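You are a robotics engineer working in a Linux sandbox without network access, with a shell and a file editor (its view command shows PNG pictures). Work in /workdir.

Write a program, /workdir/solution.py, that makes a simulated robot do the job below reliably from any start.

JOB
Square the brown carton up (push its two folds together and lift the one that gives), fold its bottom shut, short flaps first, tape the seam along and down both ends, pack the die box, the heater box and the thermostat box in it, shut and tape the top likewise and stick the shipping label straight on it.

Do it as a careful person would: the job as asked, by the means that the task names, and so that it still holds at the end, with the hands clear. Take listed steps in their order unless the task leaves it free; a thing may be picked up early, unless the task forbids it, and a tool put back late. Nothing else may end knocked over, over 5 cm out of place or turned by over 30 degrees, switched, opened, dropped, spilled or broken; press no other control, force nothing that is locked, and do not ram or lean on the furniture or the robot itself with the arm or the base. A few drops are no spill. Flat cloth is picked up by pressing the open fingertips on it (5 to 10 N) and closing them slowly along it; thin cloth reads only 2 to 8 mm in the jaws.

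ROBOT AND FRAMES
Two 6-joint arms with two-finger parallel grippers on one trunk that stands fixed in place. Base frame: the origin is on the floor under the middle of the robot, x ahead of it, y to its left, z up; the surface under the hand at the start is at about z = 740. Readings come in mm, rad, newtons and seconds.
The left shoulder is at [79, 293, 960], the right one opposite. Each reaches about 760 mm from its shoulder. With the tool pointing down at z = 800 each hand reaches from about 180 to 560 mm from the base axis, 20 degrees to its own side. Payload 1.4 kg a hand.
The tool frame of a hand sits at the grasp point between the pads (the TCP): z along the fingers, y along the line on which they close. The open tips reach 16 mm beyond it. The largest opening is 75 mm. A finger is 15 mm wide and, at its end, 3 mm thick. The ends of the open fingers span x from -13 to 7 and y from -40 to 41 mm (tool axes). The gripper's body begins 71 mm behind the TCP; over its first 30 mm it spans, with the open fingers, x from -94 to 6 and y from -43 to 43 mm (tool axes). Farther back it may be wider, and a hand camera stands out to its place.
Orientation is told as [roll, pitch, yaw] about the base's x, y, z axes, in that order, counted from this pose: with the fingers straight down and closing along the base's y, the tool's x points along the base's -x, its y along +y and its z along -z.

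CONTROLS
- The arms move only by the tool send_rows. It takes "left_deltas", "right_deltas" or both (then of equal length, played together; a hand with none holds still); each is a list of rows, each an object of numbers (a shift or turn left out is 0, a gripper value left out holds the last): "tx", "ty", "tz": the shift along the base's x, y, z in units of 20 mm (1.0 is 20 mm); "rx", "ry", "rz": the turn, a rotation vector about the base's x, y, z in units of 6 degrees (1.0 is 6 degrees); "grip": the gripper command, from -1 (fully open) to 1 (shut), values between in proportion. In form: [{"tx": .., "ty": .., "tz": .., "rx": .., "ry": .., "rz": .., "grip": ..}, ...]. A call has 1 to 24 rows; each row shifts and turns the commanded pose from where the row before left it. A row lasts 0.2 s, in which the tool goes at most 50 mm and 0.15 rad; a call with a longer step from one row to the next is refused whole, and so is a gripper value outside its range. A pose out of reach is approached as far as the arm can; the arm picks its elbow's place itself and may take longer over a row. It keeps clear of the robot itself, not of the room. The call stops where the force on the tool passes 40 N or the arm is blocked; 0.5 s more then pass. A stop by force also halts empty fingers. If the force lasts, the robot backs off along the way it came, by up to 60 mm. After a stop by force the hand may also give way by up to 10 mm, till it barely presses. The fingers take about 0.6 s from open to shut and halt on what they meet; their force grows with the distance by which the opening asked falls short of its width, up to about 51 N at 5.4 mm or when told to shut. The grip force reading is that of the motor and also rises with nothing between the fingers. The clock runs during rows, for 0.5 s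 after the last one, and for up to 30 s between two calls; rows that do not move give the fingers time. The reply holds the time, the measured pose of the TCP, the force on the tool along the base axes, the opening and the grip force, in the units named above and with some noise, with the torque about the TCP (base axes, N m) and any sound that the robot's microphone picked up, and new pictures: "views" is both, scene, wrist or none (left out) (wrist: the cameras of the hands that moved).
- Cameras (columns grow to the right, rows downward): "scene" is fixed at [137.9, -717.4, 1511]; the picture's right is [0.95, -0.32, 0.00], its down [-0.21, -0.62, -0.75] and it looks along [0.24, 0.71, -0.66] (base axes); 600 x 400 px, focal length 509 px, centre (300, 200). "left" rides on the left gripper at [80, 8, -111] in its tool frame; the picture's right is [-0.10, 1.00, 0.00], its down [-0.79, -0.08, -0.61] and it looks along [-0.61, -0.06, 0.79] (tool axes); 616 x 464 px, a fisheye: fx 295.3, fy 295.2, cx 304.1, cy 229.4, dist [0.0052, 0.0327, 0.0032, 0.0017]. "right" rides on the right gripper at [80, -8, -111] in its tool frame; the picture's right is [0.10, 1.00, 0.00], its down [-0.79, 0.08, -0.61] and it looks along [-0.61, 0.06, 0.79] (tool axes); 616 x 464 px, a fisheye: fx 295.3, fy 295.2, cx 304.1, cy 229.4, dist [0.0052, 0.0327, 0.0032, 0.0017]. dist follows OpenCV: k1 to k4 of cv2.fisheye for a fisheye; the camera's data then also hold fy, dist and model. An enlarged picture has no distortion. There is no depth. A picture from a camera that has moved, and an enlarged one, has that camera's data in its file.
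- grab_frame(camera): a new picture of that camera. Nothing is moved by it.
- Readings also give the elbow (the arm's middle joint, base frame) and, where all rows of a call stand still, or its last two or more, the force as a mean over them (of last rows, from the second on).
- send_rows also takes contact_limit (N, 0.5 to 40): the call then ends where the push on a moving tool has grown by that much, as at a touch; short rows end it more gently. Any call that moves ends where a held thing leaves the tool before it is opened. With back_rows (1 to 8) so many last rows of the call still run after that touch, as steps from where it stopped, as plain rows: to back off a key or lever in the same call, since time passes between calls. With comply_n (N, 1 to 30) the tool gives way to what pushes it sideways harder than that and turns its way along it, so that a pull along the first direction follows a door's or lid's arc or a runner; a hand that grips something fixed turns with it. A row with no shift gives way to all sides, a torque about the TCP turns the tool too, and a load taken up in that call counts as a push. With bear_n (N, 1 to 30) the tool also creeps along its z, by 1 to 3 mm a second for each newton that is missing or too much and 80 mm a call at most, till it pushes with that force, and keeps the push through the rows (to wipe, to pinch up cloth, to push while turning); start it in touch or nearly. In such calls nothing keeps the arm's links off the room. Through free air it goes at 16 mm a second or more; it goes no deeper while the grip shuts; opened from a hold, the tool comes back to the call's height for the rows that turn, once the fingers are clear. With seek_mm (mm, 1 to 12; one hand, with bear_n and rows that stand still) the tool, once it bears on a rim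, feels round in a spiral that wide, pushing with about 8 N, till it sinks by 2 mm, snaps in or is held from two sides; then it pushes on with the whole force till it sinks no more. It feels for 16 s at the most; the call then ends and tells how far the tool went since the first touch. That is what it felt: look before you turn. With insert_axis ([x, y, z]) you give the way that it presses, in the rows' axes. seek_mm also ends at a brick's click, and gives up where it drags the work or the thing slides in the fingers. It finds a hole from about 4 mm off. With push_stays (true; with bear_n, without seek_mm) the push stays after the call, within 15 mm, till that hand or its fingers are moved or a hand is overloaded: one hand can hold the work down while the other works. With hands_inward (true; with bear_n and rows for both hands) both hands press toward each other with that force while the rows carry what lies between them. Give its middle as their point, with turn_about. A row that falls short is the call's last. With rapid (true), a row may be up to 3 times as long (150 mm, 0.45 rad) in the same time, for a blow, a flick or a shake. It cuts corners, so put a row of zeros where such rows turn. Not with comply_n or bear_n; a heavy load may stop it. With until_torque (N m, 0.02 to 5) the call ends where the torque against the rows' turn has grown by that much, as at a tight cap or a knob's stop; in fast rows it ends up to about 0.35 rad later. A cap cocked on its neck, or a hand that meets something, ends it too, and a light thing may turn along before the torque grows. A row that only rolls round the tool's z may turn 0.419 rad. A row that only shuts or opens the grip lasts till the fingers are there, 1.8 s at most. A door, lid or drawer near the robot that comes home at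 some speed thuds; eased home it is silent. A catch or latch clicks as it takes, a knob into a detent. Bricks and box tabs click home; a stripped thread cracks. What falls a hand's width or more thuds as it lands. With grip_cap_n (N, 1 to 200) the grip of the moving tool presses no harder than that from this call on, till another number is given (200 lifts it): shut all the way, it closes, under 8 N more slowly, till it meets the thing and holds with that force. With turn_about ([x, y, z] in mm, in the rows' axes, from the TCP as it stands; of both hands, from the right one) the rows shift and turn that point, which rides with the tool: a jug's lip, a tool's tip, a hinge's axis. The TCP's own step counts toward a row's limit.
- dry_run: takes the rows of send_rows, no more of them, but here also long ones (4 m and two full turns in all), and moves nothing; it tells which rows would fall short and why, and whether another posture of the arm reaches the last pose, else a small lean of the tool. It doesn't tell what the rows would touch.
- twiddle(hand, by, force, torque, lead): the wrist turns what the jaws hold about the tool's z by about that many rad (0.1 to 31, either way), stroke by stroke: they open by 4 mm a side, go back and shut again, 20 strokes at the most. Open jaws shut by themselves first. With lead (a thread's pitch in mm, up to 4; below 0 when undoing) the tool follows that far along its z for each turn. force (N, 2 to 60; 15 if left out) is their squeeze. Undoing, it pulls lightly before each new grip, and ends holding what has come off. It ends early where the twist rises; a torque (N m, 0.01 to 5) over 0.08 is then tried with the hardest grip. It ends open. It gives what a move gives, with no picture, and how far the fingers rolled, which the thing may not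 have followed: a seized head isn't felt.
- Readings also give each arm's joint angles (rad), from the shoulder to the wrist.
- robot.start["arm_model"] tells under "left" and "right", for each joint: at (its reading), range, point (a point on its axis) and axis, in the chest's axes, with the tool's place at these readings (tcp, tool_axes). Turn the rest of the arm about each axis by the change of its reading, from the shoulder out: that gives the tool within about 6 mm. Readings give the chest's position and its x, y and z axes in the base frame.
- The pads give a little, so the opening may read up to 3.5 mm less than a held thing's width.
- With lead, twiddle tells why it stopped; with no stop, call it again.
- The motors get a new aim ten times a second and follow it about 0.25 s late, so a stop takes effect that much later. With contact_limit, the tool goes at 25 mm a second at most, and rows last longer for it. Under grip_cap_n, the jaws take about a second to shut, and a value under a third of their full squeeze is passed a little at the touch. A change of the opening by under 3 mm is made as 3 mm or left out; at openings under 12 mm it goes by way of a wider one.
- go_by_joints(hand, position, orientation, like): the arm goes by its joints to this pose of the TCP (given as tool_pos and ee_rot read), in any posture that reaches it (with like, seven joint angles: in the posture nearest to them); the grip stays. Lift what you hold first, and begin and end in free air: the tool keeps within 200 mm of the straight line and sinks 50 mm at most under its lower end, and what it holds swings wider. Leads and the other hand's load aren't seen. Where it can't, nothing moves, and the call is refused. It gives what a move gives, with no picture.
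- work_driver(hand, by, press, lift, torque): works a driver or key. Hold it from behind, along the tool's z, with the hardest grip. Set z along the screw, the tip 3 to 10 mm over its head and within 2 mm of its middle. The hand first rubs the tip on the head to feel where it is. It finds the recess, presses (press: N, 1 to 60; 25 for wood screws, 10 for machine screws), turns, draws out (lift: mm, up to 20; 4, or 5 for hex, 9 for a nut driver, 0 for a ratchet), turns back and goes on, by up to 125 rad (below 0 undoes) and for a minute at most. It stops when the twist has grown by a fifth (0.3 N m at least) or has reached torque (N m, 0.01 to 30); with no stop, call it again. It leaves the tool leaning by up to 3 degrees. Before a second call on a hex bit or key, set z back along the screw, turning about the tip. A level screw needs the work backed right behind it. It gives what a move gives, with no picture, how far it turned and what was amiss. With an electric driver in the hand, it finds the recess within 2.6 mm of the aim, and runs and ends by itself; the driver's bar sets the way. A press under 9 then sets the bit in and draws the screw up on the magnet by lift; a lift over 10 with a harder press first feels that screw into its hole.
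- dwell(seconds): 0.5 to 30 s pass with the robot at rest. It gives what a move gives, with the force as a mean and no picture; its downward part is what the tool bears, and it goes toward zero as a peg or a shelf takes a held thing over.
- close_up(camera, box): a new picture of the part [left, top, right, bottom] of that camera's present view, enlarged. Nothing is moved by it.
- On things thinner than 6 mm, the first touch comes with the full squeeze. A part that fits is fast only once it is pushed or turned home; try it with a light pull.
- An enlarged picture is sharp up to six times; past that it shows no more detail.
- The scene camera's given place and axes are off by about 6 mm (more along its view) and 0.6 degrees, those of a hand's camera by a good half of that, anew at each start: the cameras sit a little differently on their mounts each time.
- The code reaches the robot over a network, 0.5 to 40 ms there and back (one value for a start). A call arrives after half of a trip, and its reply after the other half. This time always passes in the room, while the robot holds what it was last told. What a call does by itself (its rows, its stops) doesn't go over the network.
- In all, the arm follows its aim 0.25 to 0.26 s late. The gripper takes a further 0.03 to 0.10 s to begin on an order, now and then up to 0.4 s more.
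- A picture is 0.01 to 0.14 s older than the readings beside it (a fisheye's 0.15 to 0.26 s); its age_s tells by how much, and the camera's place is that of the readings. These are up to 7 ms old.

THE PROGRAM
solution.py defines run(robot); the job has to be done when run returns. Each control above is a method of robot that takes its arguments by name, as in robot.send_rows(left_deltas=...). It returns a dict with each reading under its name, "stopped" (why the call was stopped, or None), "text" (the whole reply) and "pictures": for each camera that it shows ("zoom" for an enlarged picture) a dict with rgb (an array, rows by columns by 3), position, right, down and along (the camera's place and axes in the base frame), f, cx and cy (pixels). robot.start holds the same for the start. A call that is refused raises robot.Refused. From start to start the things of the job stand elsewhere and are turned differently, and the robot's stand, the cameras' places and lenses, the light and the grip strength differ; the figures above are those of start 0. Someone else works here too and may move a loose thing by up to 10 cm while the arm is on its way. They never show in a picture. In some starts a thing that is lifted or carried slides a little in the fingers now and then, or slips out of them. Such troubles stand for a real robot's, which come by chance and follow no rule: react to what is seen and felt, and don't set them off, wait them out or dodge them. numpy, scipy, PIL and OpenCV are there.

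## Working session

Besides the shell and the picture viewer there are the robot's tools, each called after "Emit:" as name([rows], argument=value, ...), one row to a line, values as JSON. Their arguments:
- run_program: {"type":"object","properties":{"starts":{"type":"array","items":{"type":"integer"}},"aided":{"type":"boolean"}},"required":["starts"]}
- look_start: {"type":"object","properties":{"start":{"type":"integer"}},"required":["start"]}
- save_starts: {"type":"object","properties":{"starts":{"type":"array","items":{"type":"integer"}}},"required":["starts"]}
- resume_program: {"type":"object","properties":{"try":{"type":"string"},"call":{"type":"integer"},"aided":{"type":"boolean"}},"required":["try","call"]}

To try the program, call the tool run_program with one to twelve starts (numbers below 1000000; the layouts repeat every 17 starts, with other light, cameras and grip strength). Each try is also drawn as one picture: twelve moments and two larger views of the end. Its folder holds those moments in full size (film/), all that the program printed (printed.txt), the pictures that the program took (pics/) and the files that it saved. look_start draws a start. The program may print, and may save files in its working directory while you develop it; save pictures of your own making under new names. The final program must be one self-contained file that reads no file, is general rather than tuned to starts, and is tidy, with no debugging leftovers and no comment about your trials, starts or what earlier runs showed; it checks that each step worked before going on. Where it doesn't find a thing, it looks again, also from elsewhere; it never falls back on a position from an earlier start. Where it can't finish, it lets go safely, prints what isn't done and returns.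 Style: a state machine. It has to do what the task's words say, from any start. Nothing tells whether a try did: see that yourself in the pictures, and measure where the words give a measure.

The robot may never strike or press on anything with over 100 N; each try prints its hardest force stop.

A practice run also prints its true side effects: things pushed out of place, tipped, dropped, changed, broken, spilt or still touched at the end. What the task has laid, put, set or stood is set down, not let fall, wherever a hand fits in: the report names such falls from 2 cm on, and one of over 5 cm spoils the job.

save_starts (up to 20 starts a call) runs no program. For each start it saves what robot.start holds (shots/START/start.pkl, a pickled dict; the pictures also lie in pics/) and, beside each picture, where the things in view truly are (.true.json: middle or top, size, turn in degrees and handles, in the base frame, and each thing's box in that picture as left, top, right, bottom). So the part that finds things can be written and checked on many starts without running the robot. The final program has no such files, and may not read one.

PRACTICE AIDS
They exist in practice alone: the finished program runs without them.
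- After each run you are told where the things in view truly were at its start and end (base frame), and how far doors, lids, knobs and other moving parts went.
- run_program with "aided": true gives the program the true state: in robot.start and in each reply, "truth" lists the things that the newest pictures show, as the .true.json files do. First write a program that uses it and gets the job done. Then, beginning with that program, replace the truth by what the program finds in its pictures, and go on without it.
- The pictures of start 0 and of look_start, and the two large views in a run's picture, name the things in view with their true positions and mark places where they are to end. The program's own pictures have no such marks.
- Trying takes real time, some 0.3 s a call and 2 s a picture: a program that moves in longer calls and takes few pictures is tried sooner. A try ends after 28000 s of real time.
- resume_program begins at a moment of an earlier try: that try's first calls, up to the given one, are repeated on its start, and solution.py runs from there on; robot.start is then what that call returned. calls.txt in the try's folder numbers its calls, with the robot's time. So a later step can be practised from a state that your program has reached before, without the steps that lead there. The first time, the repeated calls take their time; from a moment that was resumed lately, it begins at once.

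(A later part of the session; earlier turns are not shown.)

View /tmp/m.png

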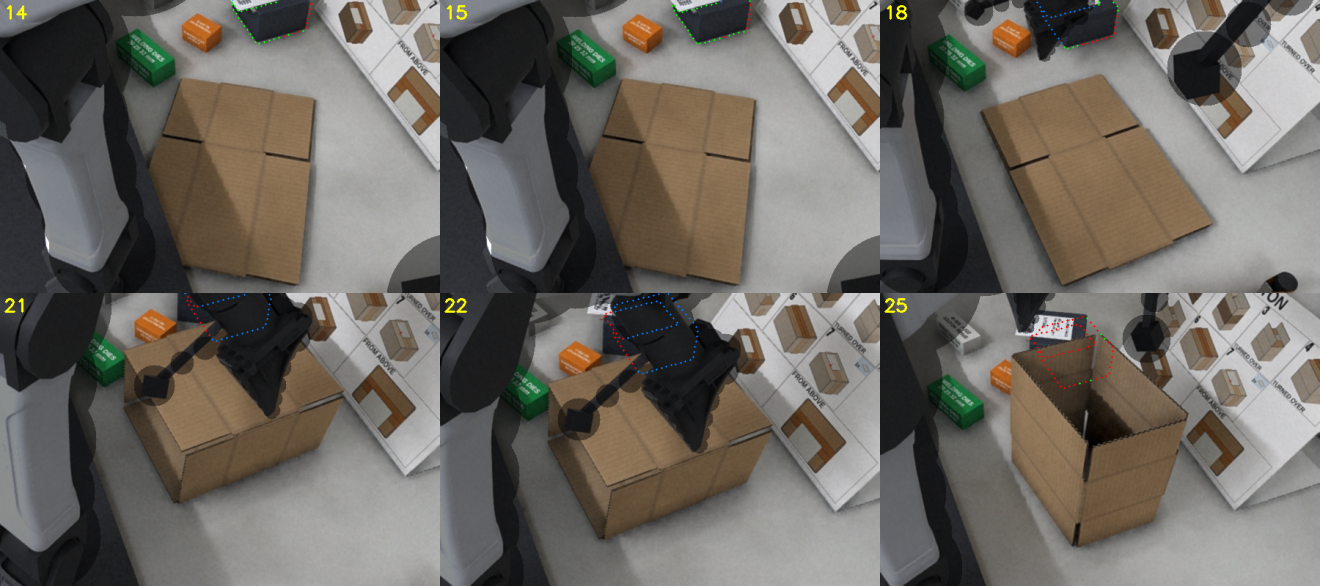

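```bash
cd /workdir; cat src/d_space.py; sed -n 1,110p src/b_arm.py
```

```text
# ---------------------------------------------------------------- free space

class Space:
    """Plans the arms' ways among the things that are known."""

    def __init__(self, rig):
        self.rig, self.arm, self.things = rig, rig.arm, {}
        chest = V(*rig.now['chest position'])
        self.body = [Block(chest - 390*EZ, (392, 1100, 600)), Block(chest - 260*EZ, (216, 1000, 600))]
        self.room_parts = [Block((500, 0, TABLE - 200), (2000, 3000, 400))]
        self.random = np.random.default_rng(0)

    def blocks(self, without=()):
        return [block for name, thing in self.things.items() if name not in without for block in thing.blocks()]

    def distance(self, points, without=()):
        """From each point to the nearest thing."""
        return np.min([block.distance(points) for block in self.blocks(without)], 0)

    def clearance(self, h, q, gap=None, without=(), touching=(), tips=True):
        """Least distance from an arm in these postures to the things, the table and the robot's body.

        The things without are left out; those that it is touching don't count for the fingers, nor does anything for loose tips."""
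        centres, radii = self.arm[h].spheres(q, gap)
        body = [Block(block.centre, 2*(block.half + self.rig.berth)) for block in self.body]
        parts = [(body, slice(7 - Arm.LINKS)), (self.blocks([*without, *touching]) + self.room_parts, slice(0 if tips else Arm.TIPS, None)),
                 ([block for name in touching for block in self.things[name].blocks()], slice(Arm.FINGERS, None))]
        return np.min([(block.distance(centres[..., balls, :]) - radii[balls]).min(-1) for blocks, balls in parts for block in blocks], 0)

    def apart(self, left, right, gaps=(None, None)):
        """Least distance between the arms in these postures."""
        (a, ra), (b, rb) = self.arm[LEFT].spheres(left, gaps[0]), self.arm[RIGHT].spheres(right, gaps[1])
        square = dot(a, a)[..., :, None] + dot(b, b)[..., None, :] - 2*a @ np.swapaxes(b, -1, -2)
        return (np.sqrt(np.maximum(square, 0)) - ra[:, None] - rb).min((-1, -2))

    def room(self, moving, gap=None):
        """Clearance of the moving arms, also from each other."""
        q = {h: moving.get(h, self.arm[h].q) for h in HANDS}
        least = self.apart(q[LEFT], q[RIGHT]) - 25
        for h in moving:
            least = np.minimum(least, self.clearance(h, q[h]))
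        return least

    def free(self, start, end, need):
        """Is the straight way by the joints clear? Near its ends less room will do."""
        n = 2 + int(max(np.abs(end[h] - start[h]).max() for h in end)/0.05)
        s = np.linspace(0, 1, n)
        room = self.room({h: start[h] + s[:, None]*(end[h] - start[h]) for h in end})
        steps = np.arange(n)
        return bool((room >= np.minimum(need, np.minimum(room[0] + 3*steps, room[-1] + 3*steps[::-1]) - 2)).all())

    def route(self, h, end):
        """Postures that lead one arm to a posture."""
        arm = self.arm[h]
        start = arm.q
        lifted = np.array([arm.solve(p + up*EZ, R)[0] for p, R in map(arm.pose, (start, end)) for up in (50, 100, 160, 230)])
        for need in (25, 12):
            if self.free({h: start}, {h: end}, need):
                return [end]
            share = self.random.uniform(size=(600, 1))
            vias = start + share*(end - start) + self.random.normal(size=(600, 6))*0.35*self.random.uniform(0.3, 1.5, (600, 1))
            vias = np.vstack([lifted, sorted(vias, key=lambda q: norm(q - start) + norm(q - end))])
            vias = vias[arm.margin(vias) > 10]
            first, second = [], []
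            for via in vias[self.room({h: vias}) > need + 10][:80]:
                there, onward = self.free({h: start}, {h: via}, need), self.free({h: via}, {h: end}, need)
                if there and onward:
                    return [via, end]
                first += [via]*there
                second += [via]*onward
            pairs = sorted(((a, b) for a in first[:12] for b in second[:12]), key=lambda pair: norm(pair[0] - pair[1]))
            for a, b in pairs[:40]:
                if self.free({h: a}, {h: b}, need):
                    return [a, b, end]
        return None

    def travel(self, gaps={}, **ends):
        """Takes the named arms to these postures: together if that is clear, else one by one."""
        ends = {h: q for h, q in ends.items() if np.abs(q - self.arm[h].q).max() > 0.005 or h in gaps}
        if ends and self.free({h: self.arm[h].q for h in ends}, ends, 25):
            return self.rig.move(**{h: Goal(q=q, gap=gaps.get(h)) for h, q in ends.items()})
        while ends:
            for h in ends:
                way = self.route(h, ends[h]) if self.room({h: ends[h]}) > -15 else None
                if way is not None:
                    self.rig.move(**{h: [Goal(q=q, gap=gaps.get(h)) for q in way]})
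                    del ends[h]
                    break
            else:
                raise Trouble(f"no free way for the {' or '.join(ends)} arm")

    def rate(self, h, at, R, point=TIP, **how):
        """How well poses are reached: the lesser of the joints' margin (degrees) and the clearance (mm)."""
        q, margin = self.arm[h].solve(at - R @ point, R)
        return np.minimum(margin, self.clearance(h, q, **how) + 5)

    def approach(self, **goals):
        """Takes the named hands to goals in free air; the jaws shut on the way, but open only there."""
        gaps = {h: goal.gap for h, goal in goals.items() if goal.gap is not None}
        wider = {h: Goal(gap=gaps.pop(h)) for h in list(gaps) if gaps[h] > self.arm[h].gap + 3}
        self.travel(gaps, **{h: self.posture(h, goal.at, goal.R, goal.point) for h, goal in goals.items()})
        if wider:
            self.rig.move(**wider, hold=1)

    def posture(self, h, at, R, point=TIP):
        q, margin = self.arm[h].solve(at - R @ point, R)
        if margin < -5:
            raise Trouble(f'out of reach for the {h} arm')
        return q

    def hiding(self, h, q, eye, points):
        """The share of these points that an arm hides from a camera."""
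        centres, radii = self.arm[h].spheres(q)
        sight, offset = unit(points - eye), centres - eye
        along = offset @ sight.T
        hit = (dot(offset, offset)[..., None] - along**2 < (radii[:, None] + 8)**2) & (along < np.linalg.norm(points - eye, axis=1))
        return hit.any(-2).mean(-1)

    def make_way(self, eye, points, hands=HANDS, berth=0):
        """Takes the arms out of a camera's sight of these points, and at least a berth away from them."""
        ends = {}
        for h in hands:
            arm = self.arm[h]
            turns = (0, 20) if h == LEFT else (-100, -80, -60, -40, -20, 0, 20)
            q = np.radians([(turn, lift, bend, np.clip(pitch - lift - bend, -70, 70), 90, 0) for turn in turns
                            for lift in (-40, -20, 0, 20) for bend in (60, 80, 100, 120) for pitch in (120, 160)])
            q[:, 5] = np.clip(arm.q[5], -0.8, 0.8)
            q = np.vstack([arm.q, q])
            near = np.linalg.norm((arm.spheres(q)[0] - points.mean(0))*FLAT, axis=-1).min(1) < berth
            cost = np.abs(q - arm.q).max(1) + 12*self.hiding(h, q, eye, points) + 10*near
            ends[h] = q[np.argmin(cost + 20*((self.room({h: q}) < 30) | (arm.margin(q) < 8)))]
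        self.travel(**ends)
class Arm:
    """Kinematics of one arm, and what it takes to make its soft joints arrive.

    Joint angles are those of the motors; the true arm differs from them by offset, and is shifted as a whole."""
    UPPER, FORE, CRANK, WRIST, HAND = 264.0, math.hypot(245, 60), math.atan2(60, 245), 74.0, V(44, 0, 166.35)
    STIFFNESS = V(80, 80, 80, 10, 10, 10)
    FRICTION = V(6, 21, 19, 21, 17, 17)*1e-3
    TIPS, FINGERS, PALM, HAND_BALLS, LINKS = 8, 26, 36, 41, 16

    def __init__(self, hand, start):
        self.side = 1 if hand == LEFT else -1
        self.base = V(*start['chest position']) + V(60, 300*self.side, 0)
        self.low, self.high = np.delete(start['arm_model'][hand]['range'], 2, axis=0).T
        self.offset, self.shift = np.zeros(6), np.zeros(3)
        self.load, self.held, self.gap, self.restraint = None, np.zeros((0, 4)), 75.0, 1.0
        self.sag, self.drag = np.zeros(6), self.FRICTION.copy()
        self.doubt = np.array([np.diag([10e-3, 0.3*f])**2 for f in self.FRICTION])

    def rest(self, q):
        """Takes this posture as both wanted and commanded."""
        self.q = self.believed = self.seen = self.command = q
        self.lean, self.effort, self.trim = np.zeros((3, 6))

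    def plane(self, azimuth):
        c, s = np.cos(azimuth)[..., None], np.sin(azimuth)[..., None]
        return c*EX + s*EY, c*EY - s*EX

    def chain(self, q):
        """Shoulder, elbow, knuckle, wrist and TCP, the tool's axes and the six joint axes."""
        q = (q + self.offset)[..., None]
        out, left = self.plane(-self.side*q[..., 0, 0])

        def link(angle):
            return np.sin(angle)*out + np.cos(angle)*EZ
        pitch = q[..., 1:4, :].sum(-2)
        shoulder = self.base + self.shift + 20*out
        elbow = shoulder + self.UPPER*link(q[..., 1, :])
        knuckle = elbow + self.FORE*link(q[..., 1, :] + q[..., 2, :] - self.CRANK)
        wrist = knuckle + self.WRIST*link(pitch)
        back = link(pitch + math.pi/2)
        z = np.sin(q[..., 4, :])*link(pitch) - self.side*np.cos(q[..., 4, :])*left
        x = np.cos(q[..., 5, :])*back - self.side*np.sin(q[..., 5, :])*cross(z, back)
        tcp = wrist + self.HAND[0]*x + self.HAND[2]*z
        axes = [-self.side*EZ + 0*z, left, left, left, -self.side*back, -self.side*z]
        return np.stack([shoulder, elbow, knuckle, wrist, tcp], -2), np.stack([x, cross(z, x), z], -1), np.stack(axes, -2)

    def pose(self, q):
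        points, R, _ = self.chain(q)
        return points[..., 4, :], R

    def solve(self, p, R):
        """Joint angles for poses of the TCP, and by how many degrees they are within reach."""
        x, z = R[..., 0], R[..., 2]
        wrist = p - R @ self.HAND - self.base - self.shift
        azimuth = np.arctan2(wrist[..., 1], wrist[..., 0])
        out, left = self.plane(azimuth)
        pitch = (np.arctan2(dot(z, out), z[..., 2]) + 1) % (2*math.pi) - 1
        back = np.cos(pitch)[..., None]*out - np.sin(pitch)[..., None]*EZ
        a, b = dot(wrist, out) - 20 - self.WRIST*np.sin(pitch), wrist[..., 2] - self.WRIST*np.cos(pitch)
        bend = np.arccos(np.clip((a*a + b*b - self.UPPER**2 - self.FORE**2)/(2*self.UPPER*self.FORE), -1, 1))
        lift = np.arctan2(a, b) - np.arctan2(self.FORE*np.sin(bend), self.UPPER + self.FORE*np.cos(bend))
        q = np.stack([-self.side*azimuth, lift, bend + self.CRANK, pitch - lift - bend - self.CRANK,
                      np.arccos(np.clip(-self.side*dot(z, left), -1, 1)),
                      -self.side*np.arctan2(dot(cross(back, x), z), dot(back, x))], -1) - self.offset
        return q, self.margin(q) - np.maximum(0, np.hypot(a, b) - self.UPPER - self.FORE)

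    def margin(self, q):
        """Degrees to the joints' ends, to the stretched elbow and to the wrist over the shoulder."""
        lift, bend, pitch = q[..., 1], q[..., 2] - self.CRANK, q[..., 1:4].sum(-1)
        reach = 20 + self.UPPER*np.sin(lift) + self.FORE*np.sin(lift + bend) + self.WRIST*np.sin(pitch)
        ends = np.degrees(np.minimum(q - self.low, self.high - q).min(-1))
        return np.minimum(np.minimum(ends, np.degrees(bend) - 15), (reach - 90)/3)

    def levers(self, q, point):
        """How a point of the tool moves with each joint."""
        points, R, axes = self.chain(q)
        return cross(axes, points[4] + R @ point - np.vstack([self.base, points[[0, 1, 2, 3, 3]]]))

    def windup(self, q, force, point):
        """How far the joints must be wound up to bear the load and exert this force at a point of the tool.

        It is kept short of the lag at which the robot takes the arm to be blocked."""
        torque = self.levers(q, point) @ force
        if self.load is not None:
            torque = torque + self.load[0]*self.levers(q, self.load[1])[:, 2]
        wound = torque/1000/self.STIFFNESS + self.trim
        return wound/max(1, norm(wound @ self.levers(q, TCP))/(6.8*norm(force) if norm(force) > 7 else 48/self.restraint))

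    def aim(self, q, effort):
        """The posture to command so that the joints come to q."""
        self.lean = np.clip(self.lean + (q - self.believed)/0.004, -1, 1)
        self.q = self.believed = q
        self.effort = effort
        self.command = np.clip(q + self.sag + self.lean*self.drag + effort, self.low + 0.01, self.high - 0.01)
        self.command[2] = max(self.command[2], self.CRANK + 0.1)
        return self.command

    def observe(self, q):
        """In free air: learns each joint's sag and friction (a Kalman filter) from where it came to rest."""
        moved, wound = q - self.seen, self.command - q - self.effort
        for j in range(6):
            P = self.doubt[j] + np.diag([2e-3 + 0.01*min(1.0, norm(moved)), 3e-4])**2
            if abs(self.lean[j]) > 0.95 and moved[j]*self.lean[j] > 0.006:
                H = V(1, np.sign(self.lean[j]))
                gain = P @ H/(H @ P @ H + 4e-3**2)
                step = gain*np.clip(wound[j] - self.sag[j] - H[1]*self.drag[j], -0.04, 0.04)
                self.sag[j] += step[0]
                self.drag[j] = np.clip(self.drag[j] + step[1], 0.4*self.FRICTION[j], 2*self.FRICTION[j])
                P = P - np.outer(gain, H @ P)
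            self.doubt[j] = P
```

```bash
cd /workdir; sed -n 110,291p src/b_arm.py; cat tools/dry.py | head -40
```

```text
            self.doubt[j] = P
        self.sag = np.clip(self.sag, wound - 1.2*self.drag, wound + 1.2*self.drag)
        self.lean = np.clip((wound - self.sag)/self.drag, -1, 1)
        self.believed = self.seen = q

    def steer(self, q, normals, point, gain):
        """In touch: winds the joints up against the error that lies across these directions."""
        error = self.q - q
        if len(normals):
            N = self.levers(self.q, point) @ np.array(normals).T
            give = N/self.STIFFNESS[:, None]
            error = error - give @ np.linalg.solve(N.T @ give, N.T @ error)
        self.trim = self.trim + gain*error

    def spheres(self, q, gap=None):
        """Centres and radii of balls that cover the arm, the hand and what it holds; the fingertips come first."""
        half = (self.gap if gap is None else gap)/2
        fingers = [(x, s*(half + r - 1), z, r) for z, xs, r in (
            (12, (-3, 2), 4), (-2, (-11, 0), 6), (-18, (-22, -2), 8), (-35, (-38, -21, -4), 10), (-53, (-72, -50, -28, -7), 13))
            for x in xs for s in (-1, 1)]
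        body = [(x, y, -84, 14) for x in (-80, -56, -32, -8) for y in (-29, 29)] + [(-80, 0, -84, 14), (-8, 0, -84, 14)]
        rest = [(-44, 0, -115, 31), (-44, 0, -145, 33), (20, 0, -115, 10), (50, 0, -120, 10), (90, 0, -121, 20)]
        local = np.vstack([fingers + body + rest, self.held])
        points, R, axes = self.chain(q)
        shoulder, elbow, knuckle, wrist, tcp = (points[..., k, :] for k in range(5))
        crank = elbow + 60*unit(cross(knuckle - elbow, axes[..., 2, :]))
        out, up = self.side*axes[..., 4, :], (knuckle - wrist)/self.WRIST
        links = [wrist, wrist + 45*out] + [wrist + 74*out + 18*(a*up + b*axes[..., 3, :]) for a in (-1, 1) for b in (-1, 1)]
        links += [knuckle + s*(crank - knuckle) for s in (0, 0.25, 0.5, 0.75, 1)]
        links += [elbow + s*(shoulder - elbow) for s in (0, 0.25, 0.5, 0.75, 1)]
        centres = np.concatenate([tcp[..., None, :] + local[:, :3] @ np.swapaxes(R, -1, -2), np.stack(links, -2)], -2)
        return centres, np.concatenate([local[:, 3], [38, 34, 16, 16, 16, 16, 42, 38, 38, 45, 50, 48, 40, 40, 40, 45]])


class Goal:
    """Where a point of the tool is to go, with the tool's axes and the opening; any push means that it touches."""

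    def __init__(self, at=None, R=None, gap=None, push=None, point=TIP, q=None):
        self.at, self.R, self.gap, self.point, self.q = at, R, gap, point, q
        self.touch = push is not None
        self.push = push if self.touch else np.zeros(3)


class Rig:
    """Both arms: turns goals into rows and keeps the readings."""

    def __init__(self, robot):
        self.robot, self.now, self.heard = robot, robot.start, ''
        self.arm, self.nominal = ({h: Arm(h, robot.start) for h in HANDS} for _ in range(2))
        self.sent, self.adrift, self.berth = {}, set(), 0
        for h in HANDS:
            self.rest(h)

    def rest(self, h):
        self.arm[h].rest(self.joints(h))
        self.sent[h] = self.reading(h)

    def realign(self):
        """After a stop the commanded pose isn't known for sure; a move by the joints, in free air, sets it anew."""
        for h in sorted(self.adrift):
            self.adrift.remove(h)
            p, R = self.sent[h]
            self.call('go_by_joints', hand=h, position=p.tolist(), orientation=Rotation.from_matrix(R @ DOWN).as_euler('xyz').tolist(),
                      like=list(self.now[h + '_joint angles']))
            self.arm[h].observe(self.joints(h))

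    def call(self, name, **arguments):
        try:
            reply = getattr(self.robot, name)(**arguments)
        except self.robot.Refused as why:
            raise Trouble(f'the robot refused: {why}') from why
        if 'left_tool_pos' in reply:
            self.now = reply
        self.heard += ''.join(line for line in reply['text'].split('\n') if line.startswith('heard'))
        return reply

    def reading(self, h):
        return V(*self.now[h + '_tool_pos']), Rotation.from_euler('xyz', self.now[h + '_ee_rot']).as_matrix() @ DOWN

    def joints(self, h):
        return self.nominal[h].solve(*self.reading(h))[0]

    def pose(self, h):
        return self.arm[h].pose(self.joints(h))

    def where(self, h, point=TIP):
        p, R = self.pose(h)
        return p + R @ point

    def wanted(self, h, point=TIP):
        p, R = self.arm[h].pose(self.arm[h].q)
        return p + R @ point, R

    def lag(self, h, point=TIP):
        return self.where(h, point) - self.wanted(h, point)[0]

    def force(self, h):
        return V(*self.now[h + '_contact_force'])

    def gap(self, h):
        return self.now[h + '_finger_gap']

    def leg(self, h, goal, speed, turn):
        """Number of rows to a goal, and the joints as a function of the share of the way."""
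        arm = self.arm[h]
        q0, (p0, R0) = arm.q, self.wanted(h, goal.point)
        if goal.q is not None:
            p, R = arm.pose(q0 + np.linspace(0, 1, 6)[:, None]*(goal.q - q0))
            way = np.linalg.norm(np.diff(p + R @ goal.point, axis=0), axis=1).max()*5
            swing = max(norm(log_rot(b @ a.T)) for a, b in zip(R, R[1:]))*5
            return max(way/speed, math.degrees(max(swing, np.abs(goal.q - q0).max()/1.5))/turn)/0.2, lambda s: q0 + s*(goal.q - q0)
        shift = np.zeros(3) if goal.at is None else goal.at - p0
        swing = np.zeros(3) if goal.R is None else log_rot(goal.R @ R0.T)

        def joints(s):
            R = exp_rot(s*swing) @ R0
            q, margin = arm.solve(p0 + s*shift - R @ goal.point, R)
            self.margin = min(self.margin, margin)
            return np.clip(q, arm.low + 0.02, arm.high - 0.02)
        return max(norm(shift)/speed, math.degrees(norm(swing))/turn)/0.2, joints

    def move(self, speed=230, turn=40, hold=0, settle=0, cap=None, **ways):
        """Moves the named hands through their goals, in step; with settle, till they are that near (mm)."""
        ways = {h: w if isinstance(w, list) else [w] for h, w in ways.items() if w}
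        rows = {h: [] for h in ways}
        self.margin = 90.0
        last = max(map(len, ways.values())) - 1
        for k in range(last + 1):
            goals = {h: w[min(k, len(w) - 1)] for h, w in ways.items()}
            legs = {h: self.leg(h, g, speed, turn) for h, g in goals.items()}
            length = max(leg[0] for leg in legs.values())
            head, tail = [0.5]*int(k == 0 and length > 1.5), [0.6, 0.25]*(k == last)
            steps = head + [1.0]*max(k < last, math.ceil(length - sum(head + tail) - 0.05)) + tail
            effort = {h: self.arm[h].effort for h in ways}
            for h, g in goals.items():
                self.arm[h].trim = self.arm[h].trim*g.touch
            for s in np.cumsum(steps)/sum(steps):
                aims = {}
                for h, g in goals.items():
                    arm, q = self.arm[h], legs[h][1](s)
                    wound = (1 - s)*effort[h] + s*arm.windup(q, g.push, g.point)
                    aims[h] = self.nominal[h].pose(arm.aim(q, wound))
                self.add_rows(rows, aims, goals)
        self.send({h: r + [{'tx': 0.0}]*hold for h, r in rows.items()}, **({'grip_cap_n': cap} if cap else {}))
        free = [h for h, g in goals.items() if not g.touch]
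        for h in goals:
            if h in free and h not in self.adrift:
                self.arm[h].observe(self.joints(h))
            self.arm[h].seen = self.joints(h)
        for _ in range(3*bool(settle)):
            off = {h: Goal(point=goals[h].point) for h in free if norm(self.lag(h, goals[h].point)) > settle}
            if off:
                self.move(**off)

    def steer(self, h, normals=(), point=TIP, gain=0.6):
        self.arm[h].steer(self.joints(h), normals, point, gain)

    def add_rows(self, rows, aims, goals):
        steps = {h: np.concatenate([(p - self.sent[h][0])/20, np.degrees(log_rot(R @ self.sent[h][1].T))/6])
                 for h, (p, R) in aims.items()}
        parts = math.ceil(max(max(norm(s[:3])/2.48, norm(s[3:])/1.42, 1e-6) for s in steps.values()))
        for h, step in steps.items():
            row = dict(zip(('tx', 'ty', 'tz', 'rx', 'ry', 'rz'), map(float, step/parts)))
            if goals[h].gap is not None:
                row['grip'] = float(np.clip(1 - goals[h].gap/37.5, -1, 1))
            rows[h] += [row]*parts
            self.sent[h] = aims[h]

    def send(self, rows, **options):
        for i in range(0, len(next(iter(rows.values()))), 24):
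            reply = self.call('send_rows', **{h + '_deltas': r[i:i + 24] for h, r in rows.items()}, **options)
            for h in HANDS:
                self.arm[h].gap = self.gap(h)
            if reply['stopped'] or 'out of reach' in reply['text']:
                for h in rows:
                    self.arm[h].restraint += 0.15*(f'({h} hand): the arm was blocked' in reply['text'] and self.arm[h].effort.any())
                    self.rest(h)
                self.adrift |= set(rows)
                self.berth += 6*("robot's body" in reply['text'])
                raise Trouble(f"the {' and '.join(rows)} hand was stopped: {reply['stopped'] or 'out of reach'}")


exec(open('/workdir/tools/lay.py').read().split("if __name__")[0]); exec(open('/workdir/tools/fake.py').read())
import collections, traceback
from multiprocessing import Pool
cv2.setNumThreads(1)
class FakeSight:
    def __init__(s,rig,space): s.things=things_of_the_job(); s.space=space
    def locate(s,name,*a,**k):
        t=s.space.things[name]=s.things[name]
        if getattr(t,"skews",0): t.x[3]=85
    def recheck(s,*a,**k): pass
    def seek(s,name,*a): s.locate(name); return 1
    def check_hold(s,*a): return None
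    def shows(s,v,p,pts): return p!='white' or len(pts)>100
    def measure(s,v,t): return t.x
    def __getattr__(s,n): return lambda *a,**k: None
    wide=type('W',(),dict(eye=V(138,-717,1511)))
Sight=FakeSight
def expect(c,o,r=None):
    if not c and ('no room' in o or 'no way' in o): raise Trouble(o)
class FRig(Rig):
    def move(s,**kw):
        Rig.move(s,**kw); J=s.job
        s.worst=min(s.worst,s.margin)
        if s.margin<4: J.note+=f' <{list(kw)[0][0]}{traceback.extract_stack()[-2].name}:{traceback.extract_stack()[-2].lineno} {s.margin:.0f}>'
        s.near=min(s.near,float(J.space.apart(s.arm[LEFT].q,s.arm[RIGHT].q)))
    def gap(s,h):
        g=Rig.gap(s,h); return s.want.get(h,0) if g<1 else g
    def joints(s,h): return s.arm[h].q if hasattr(s.arm[h],'q') else Rig.joints(s,h)
def make(s,seed=None):
    rig=FRig(Fake(s)); rig.want={}; J=Job(rig); rig.job=J; J.tries=1; L=layout(s)
    if 'tape gun' not in L:
        L['tape gun']=things_of_the_job()['tape gun']; c=L['carton'].corners(); L['tape gun'].x=V(L['carton'].x[0]+30,c[:,1].min()-100,15)
    if 'leaflet' not in L: L['leaflet']=Thing(LEAFLET); L['leaflet'].x=V(max(690,L['carton'].corners()[:,0].max()+115),-170,-90)
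    for n,t in L.items():
        if n in J.things: J.things[n].x=t.x; t=J.things[n]
        J.space.things[n]=t
    take=J.grasp
    def take2(h,name,grip):
        rig.want[h]=grip.width; J.note+=f' {name[:2]}(c{grip.cost:.0f})'*(name!='tape gun'); take(h,name,grip)
    let=J.let_go
```

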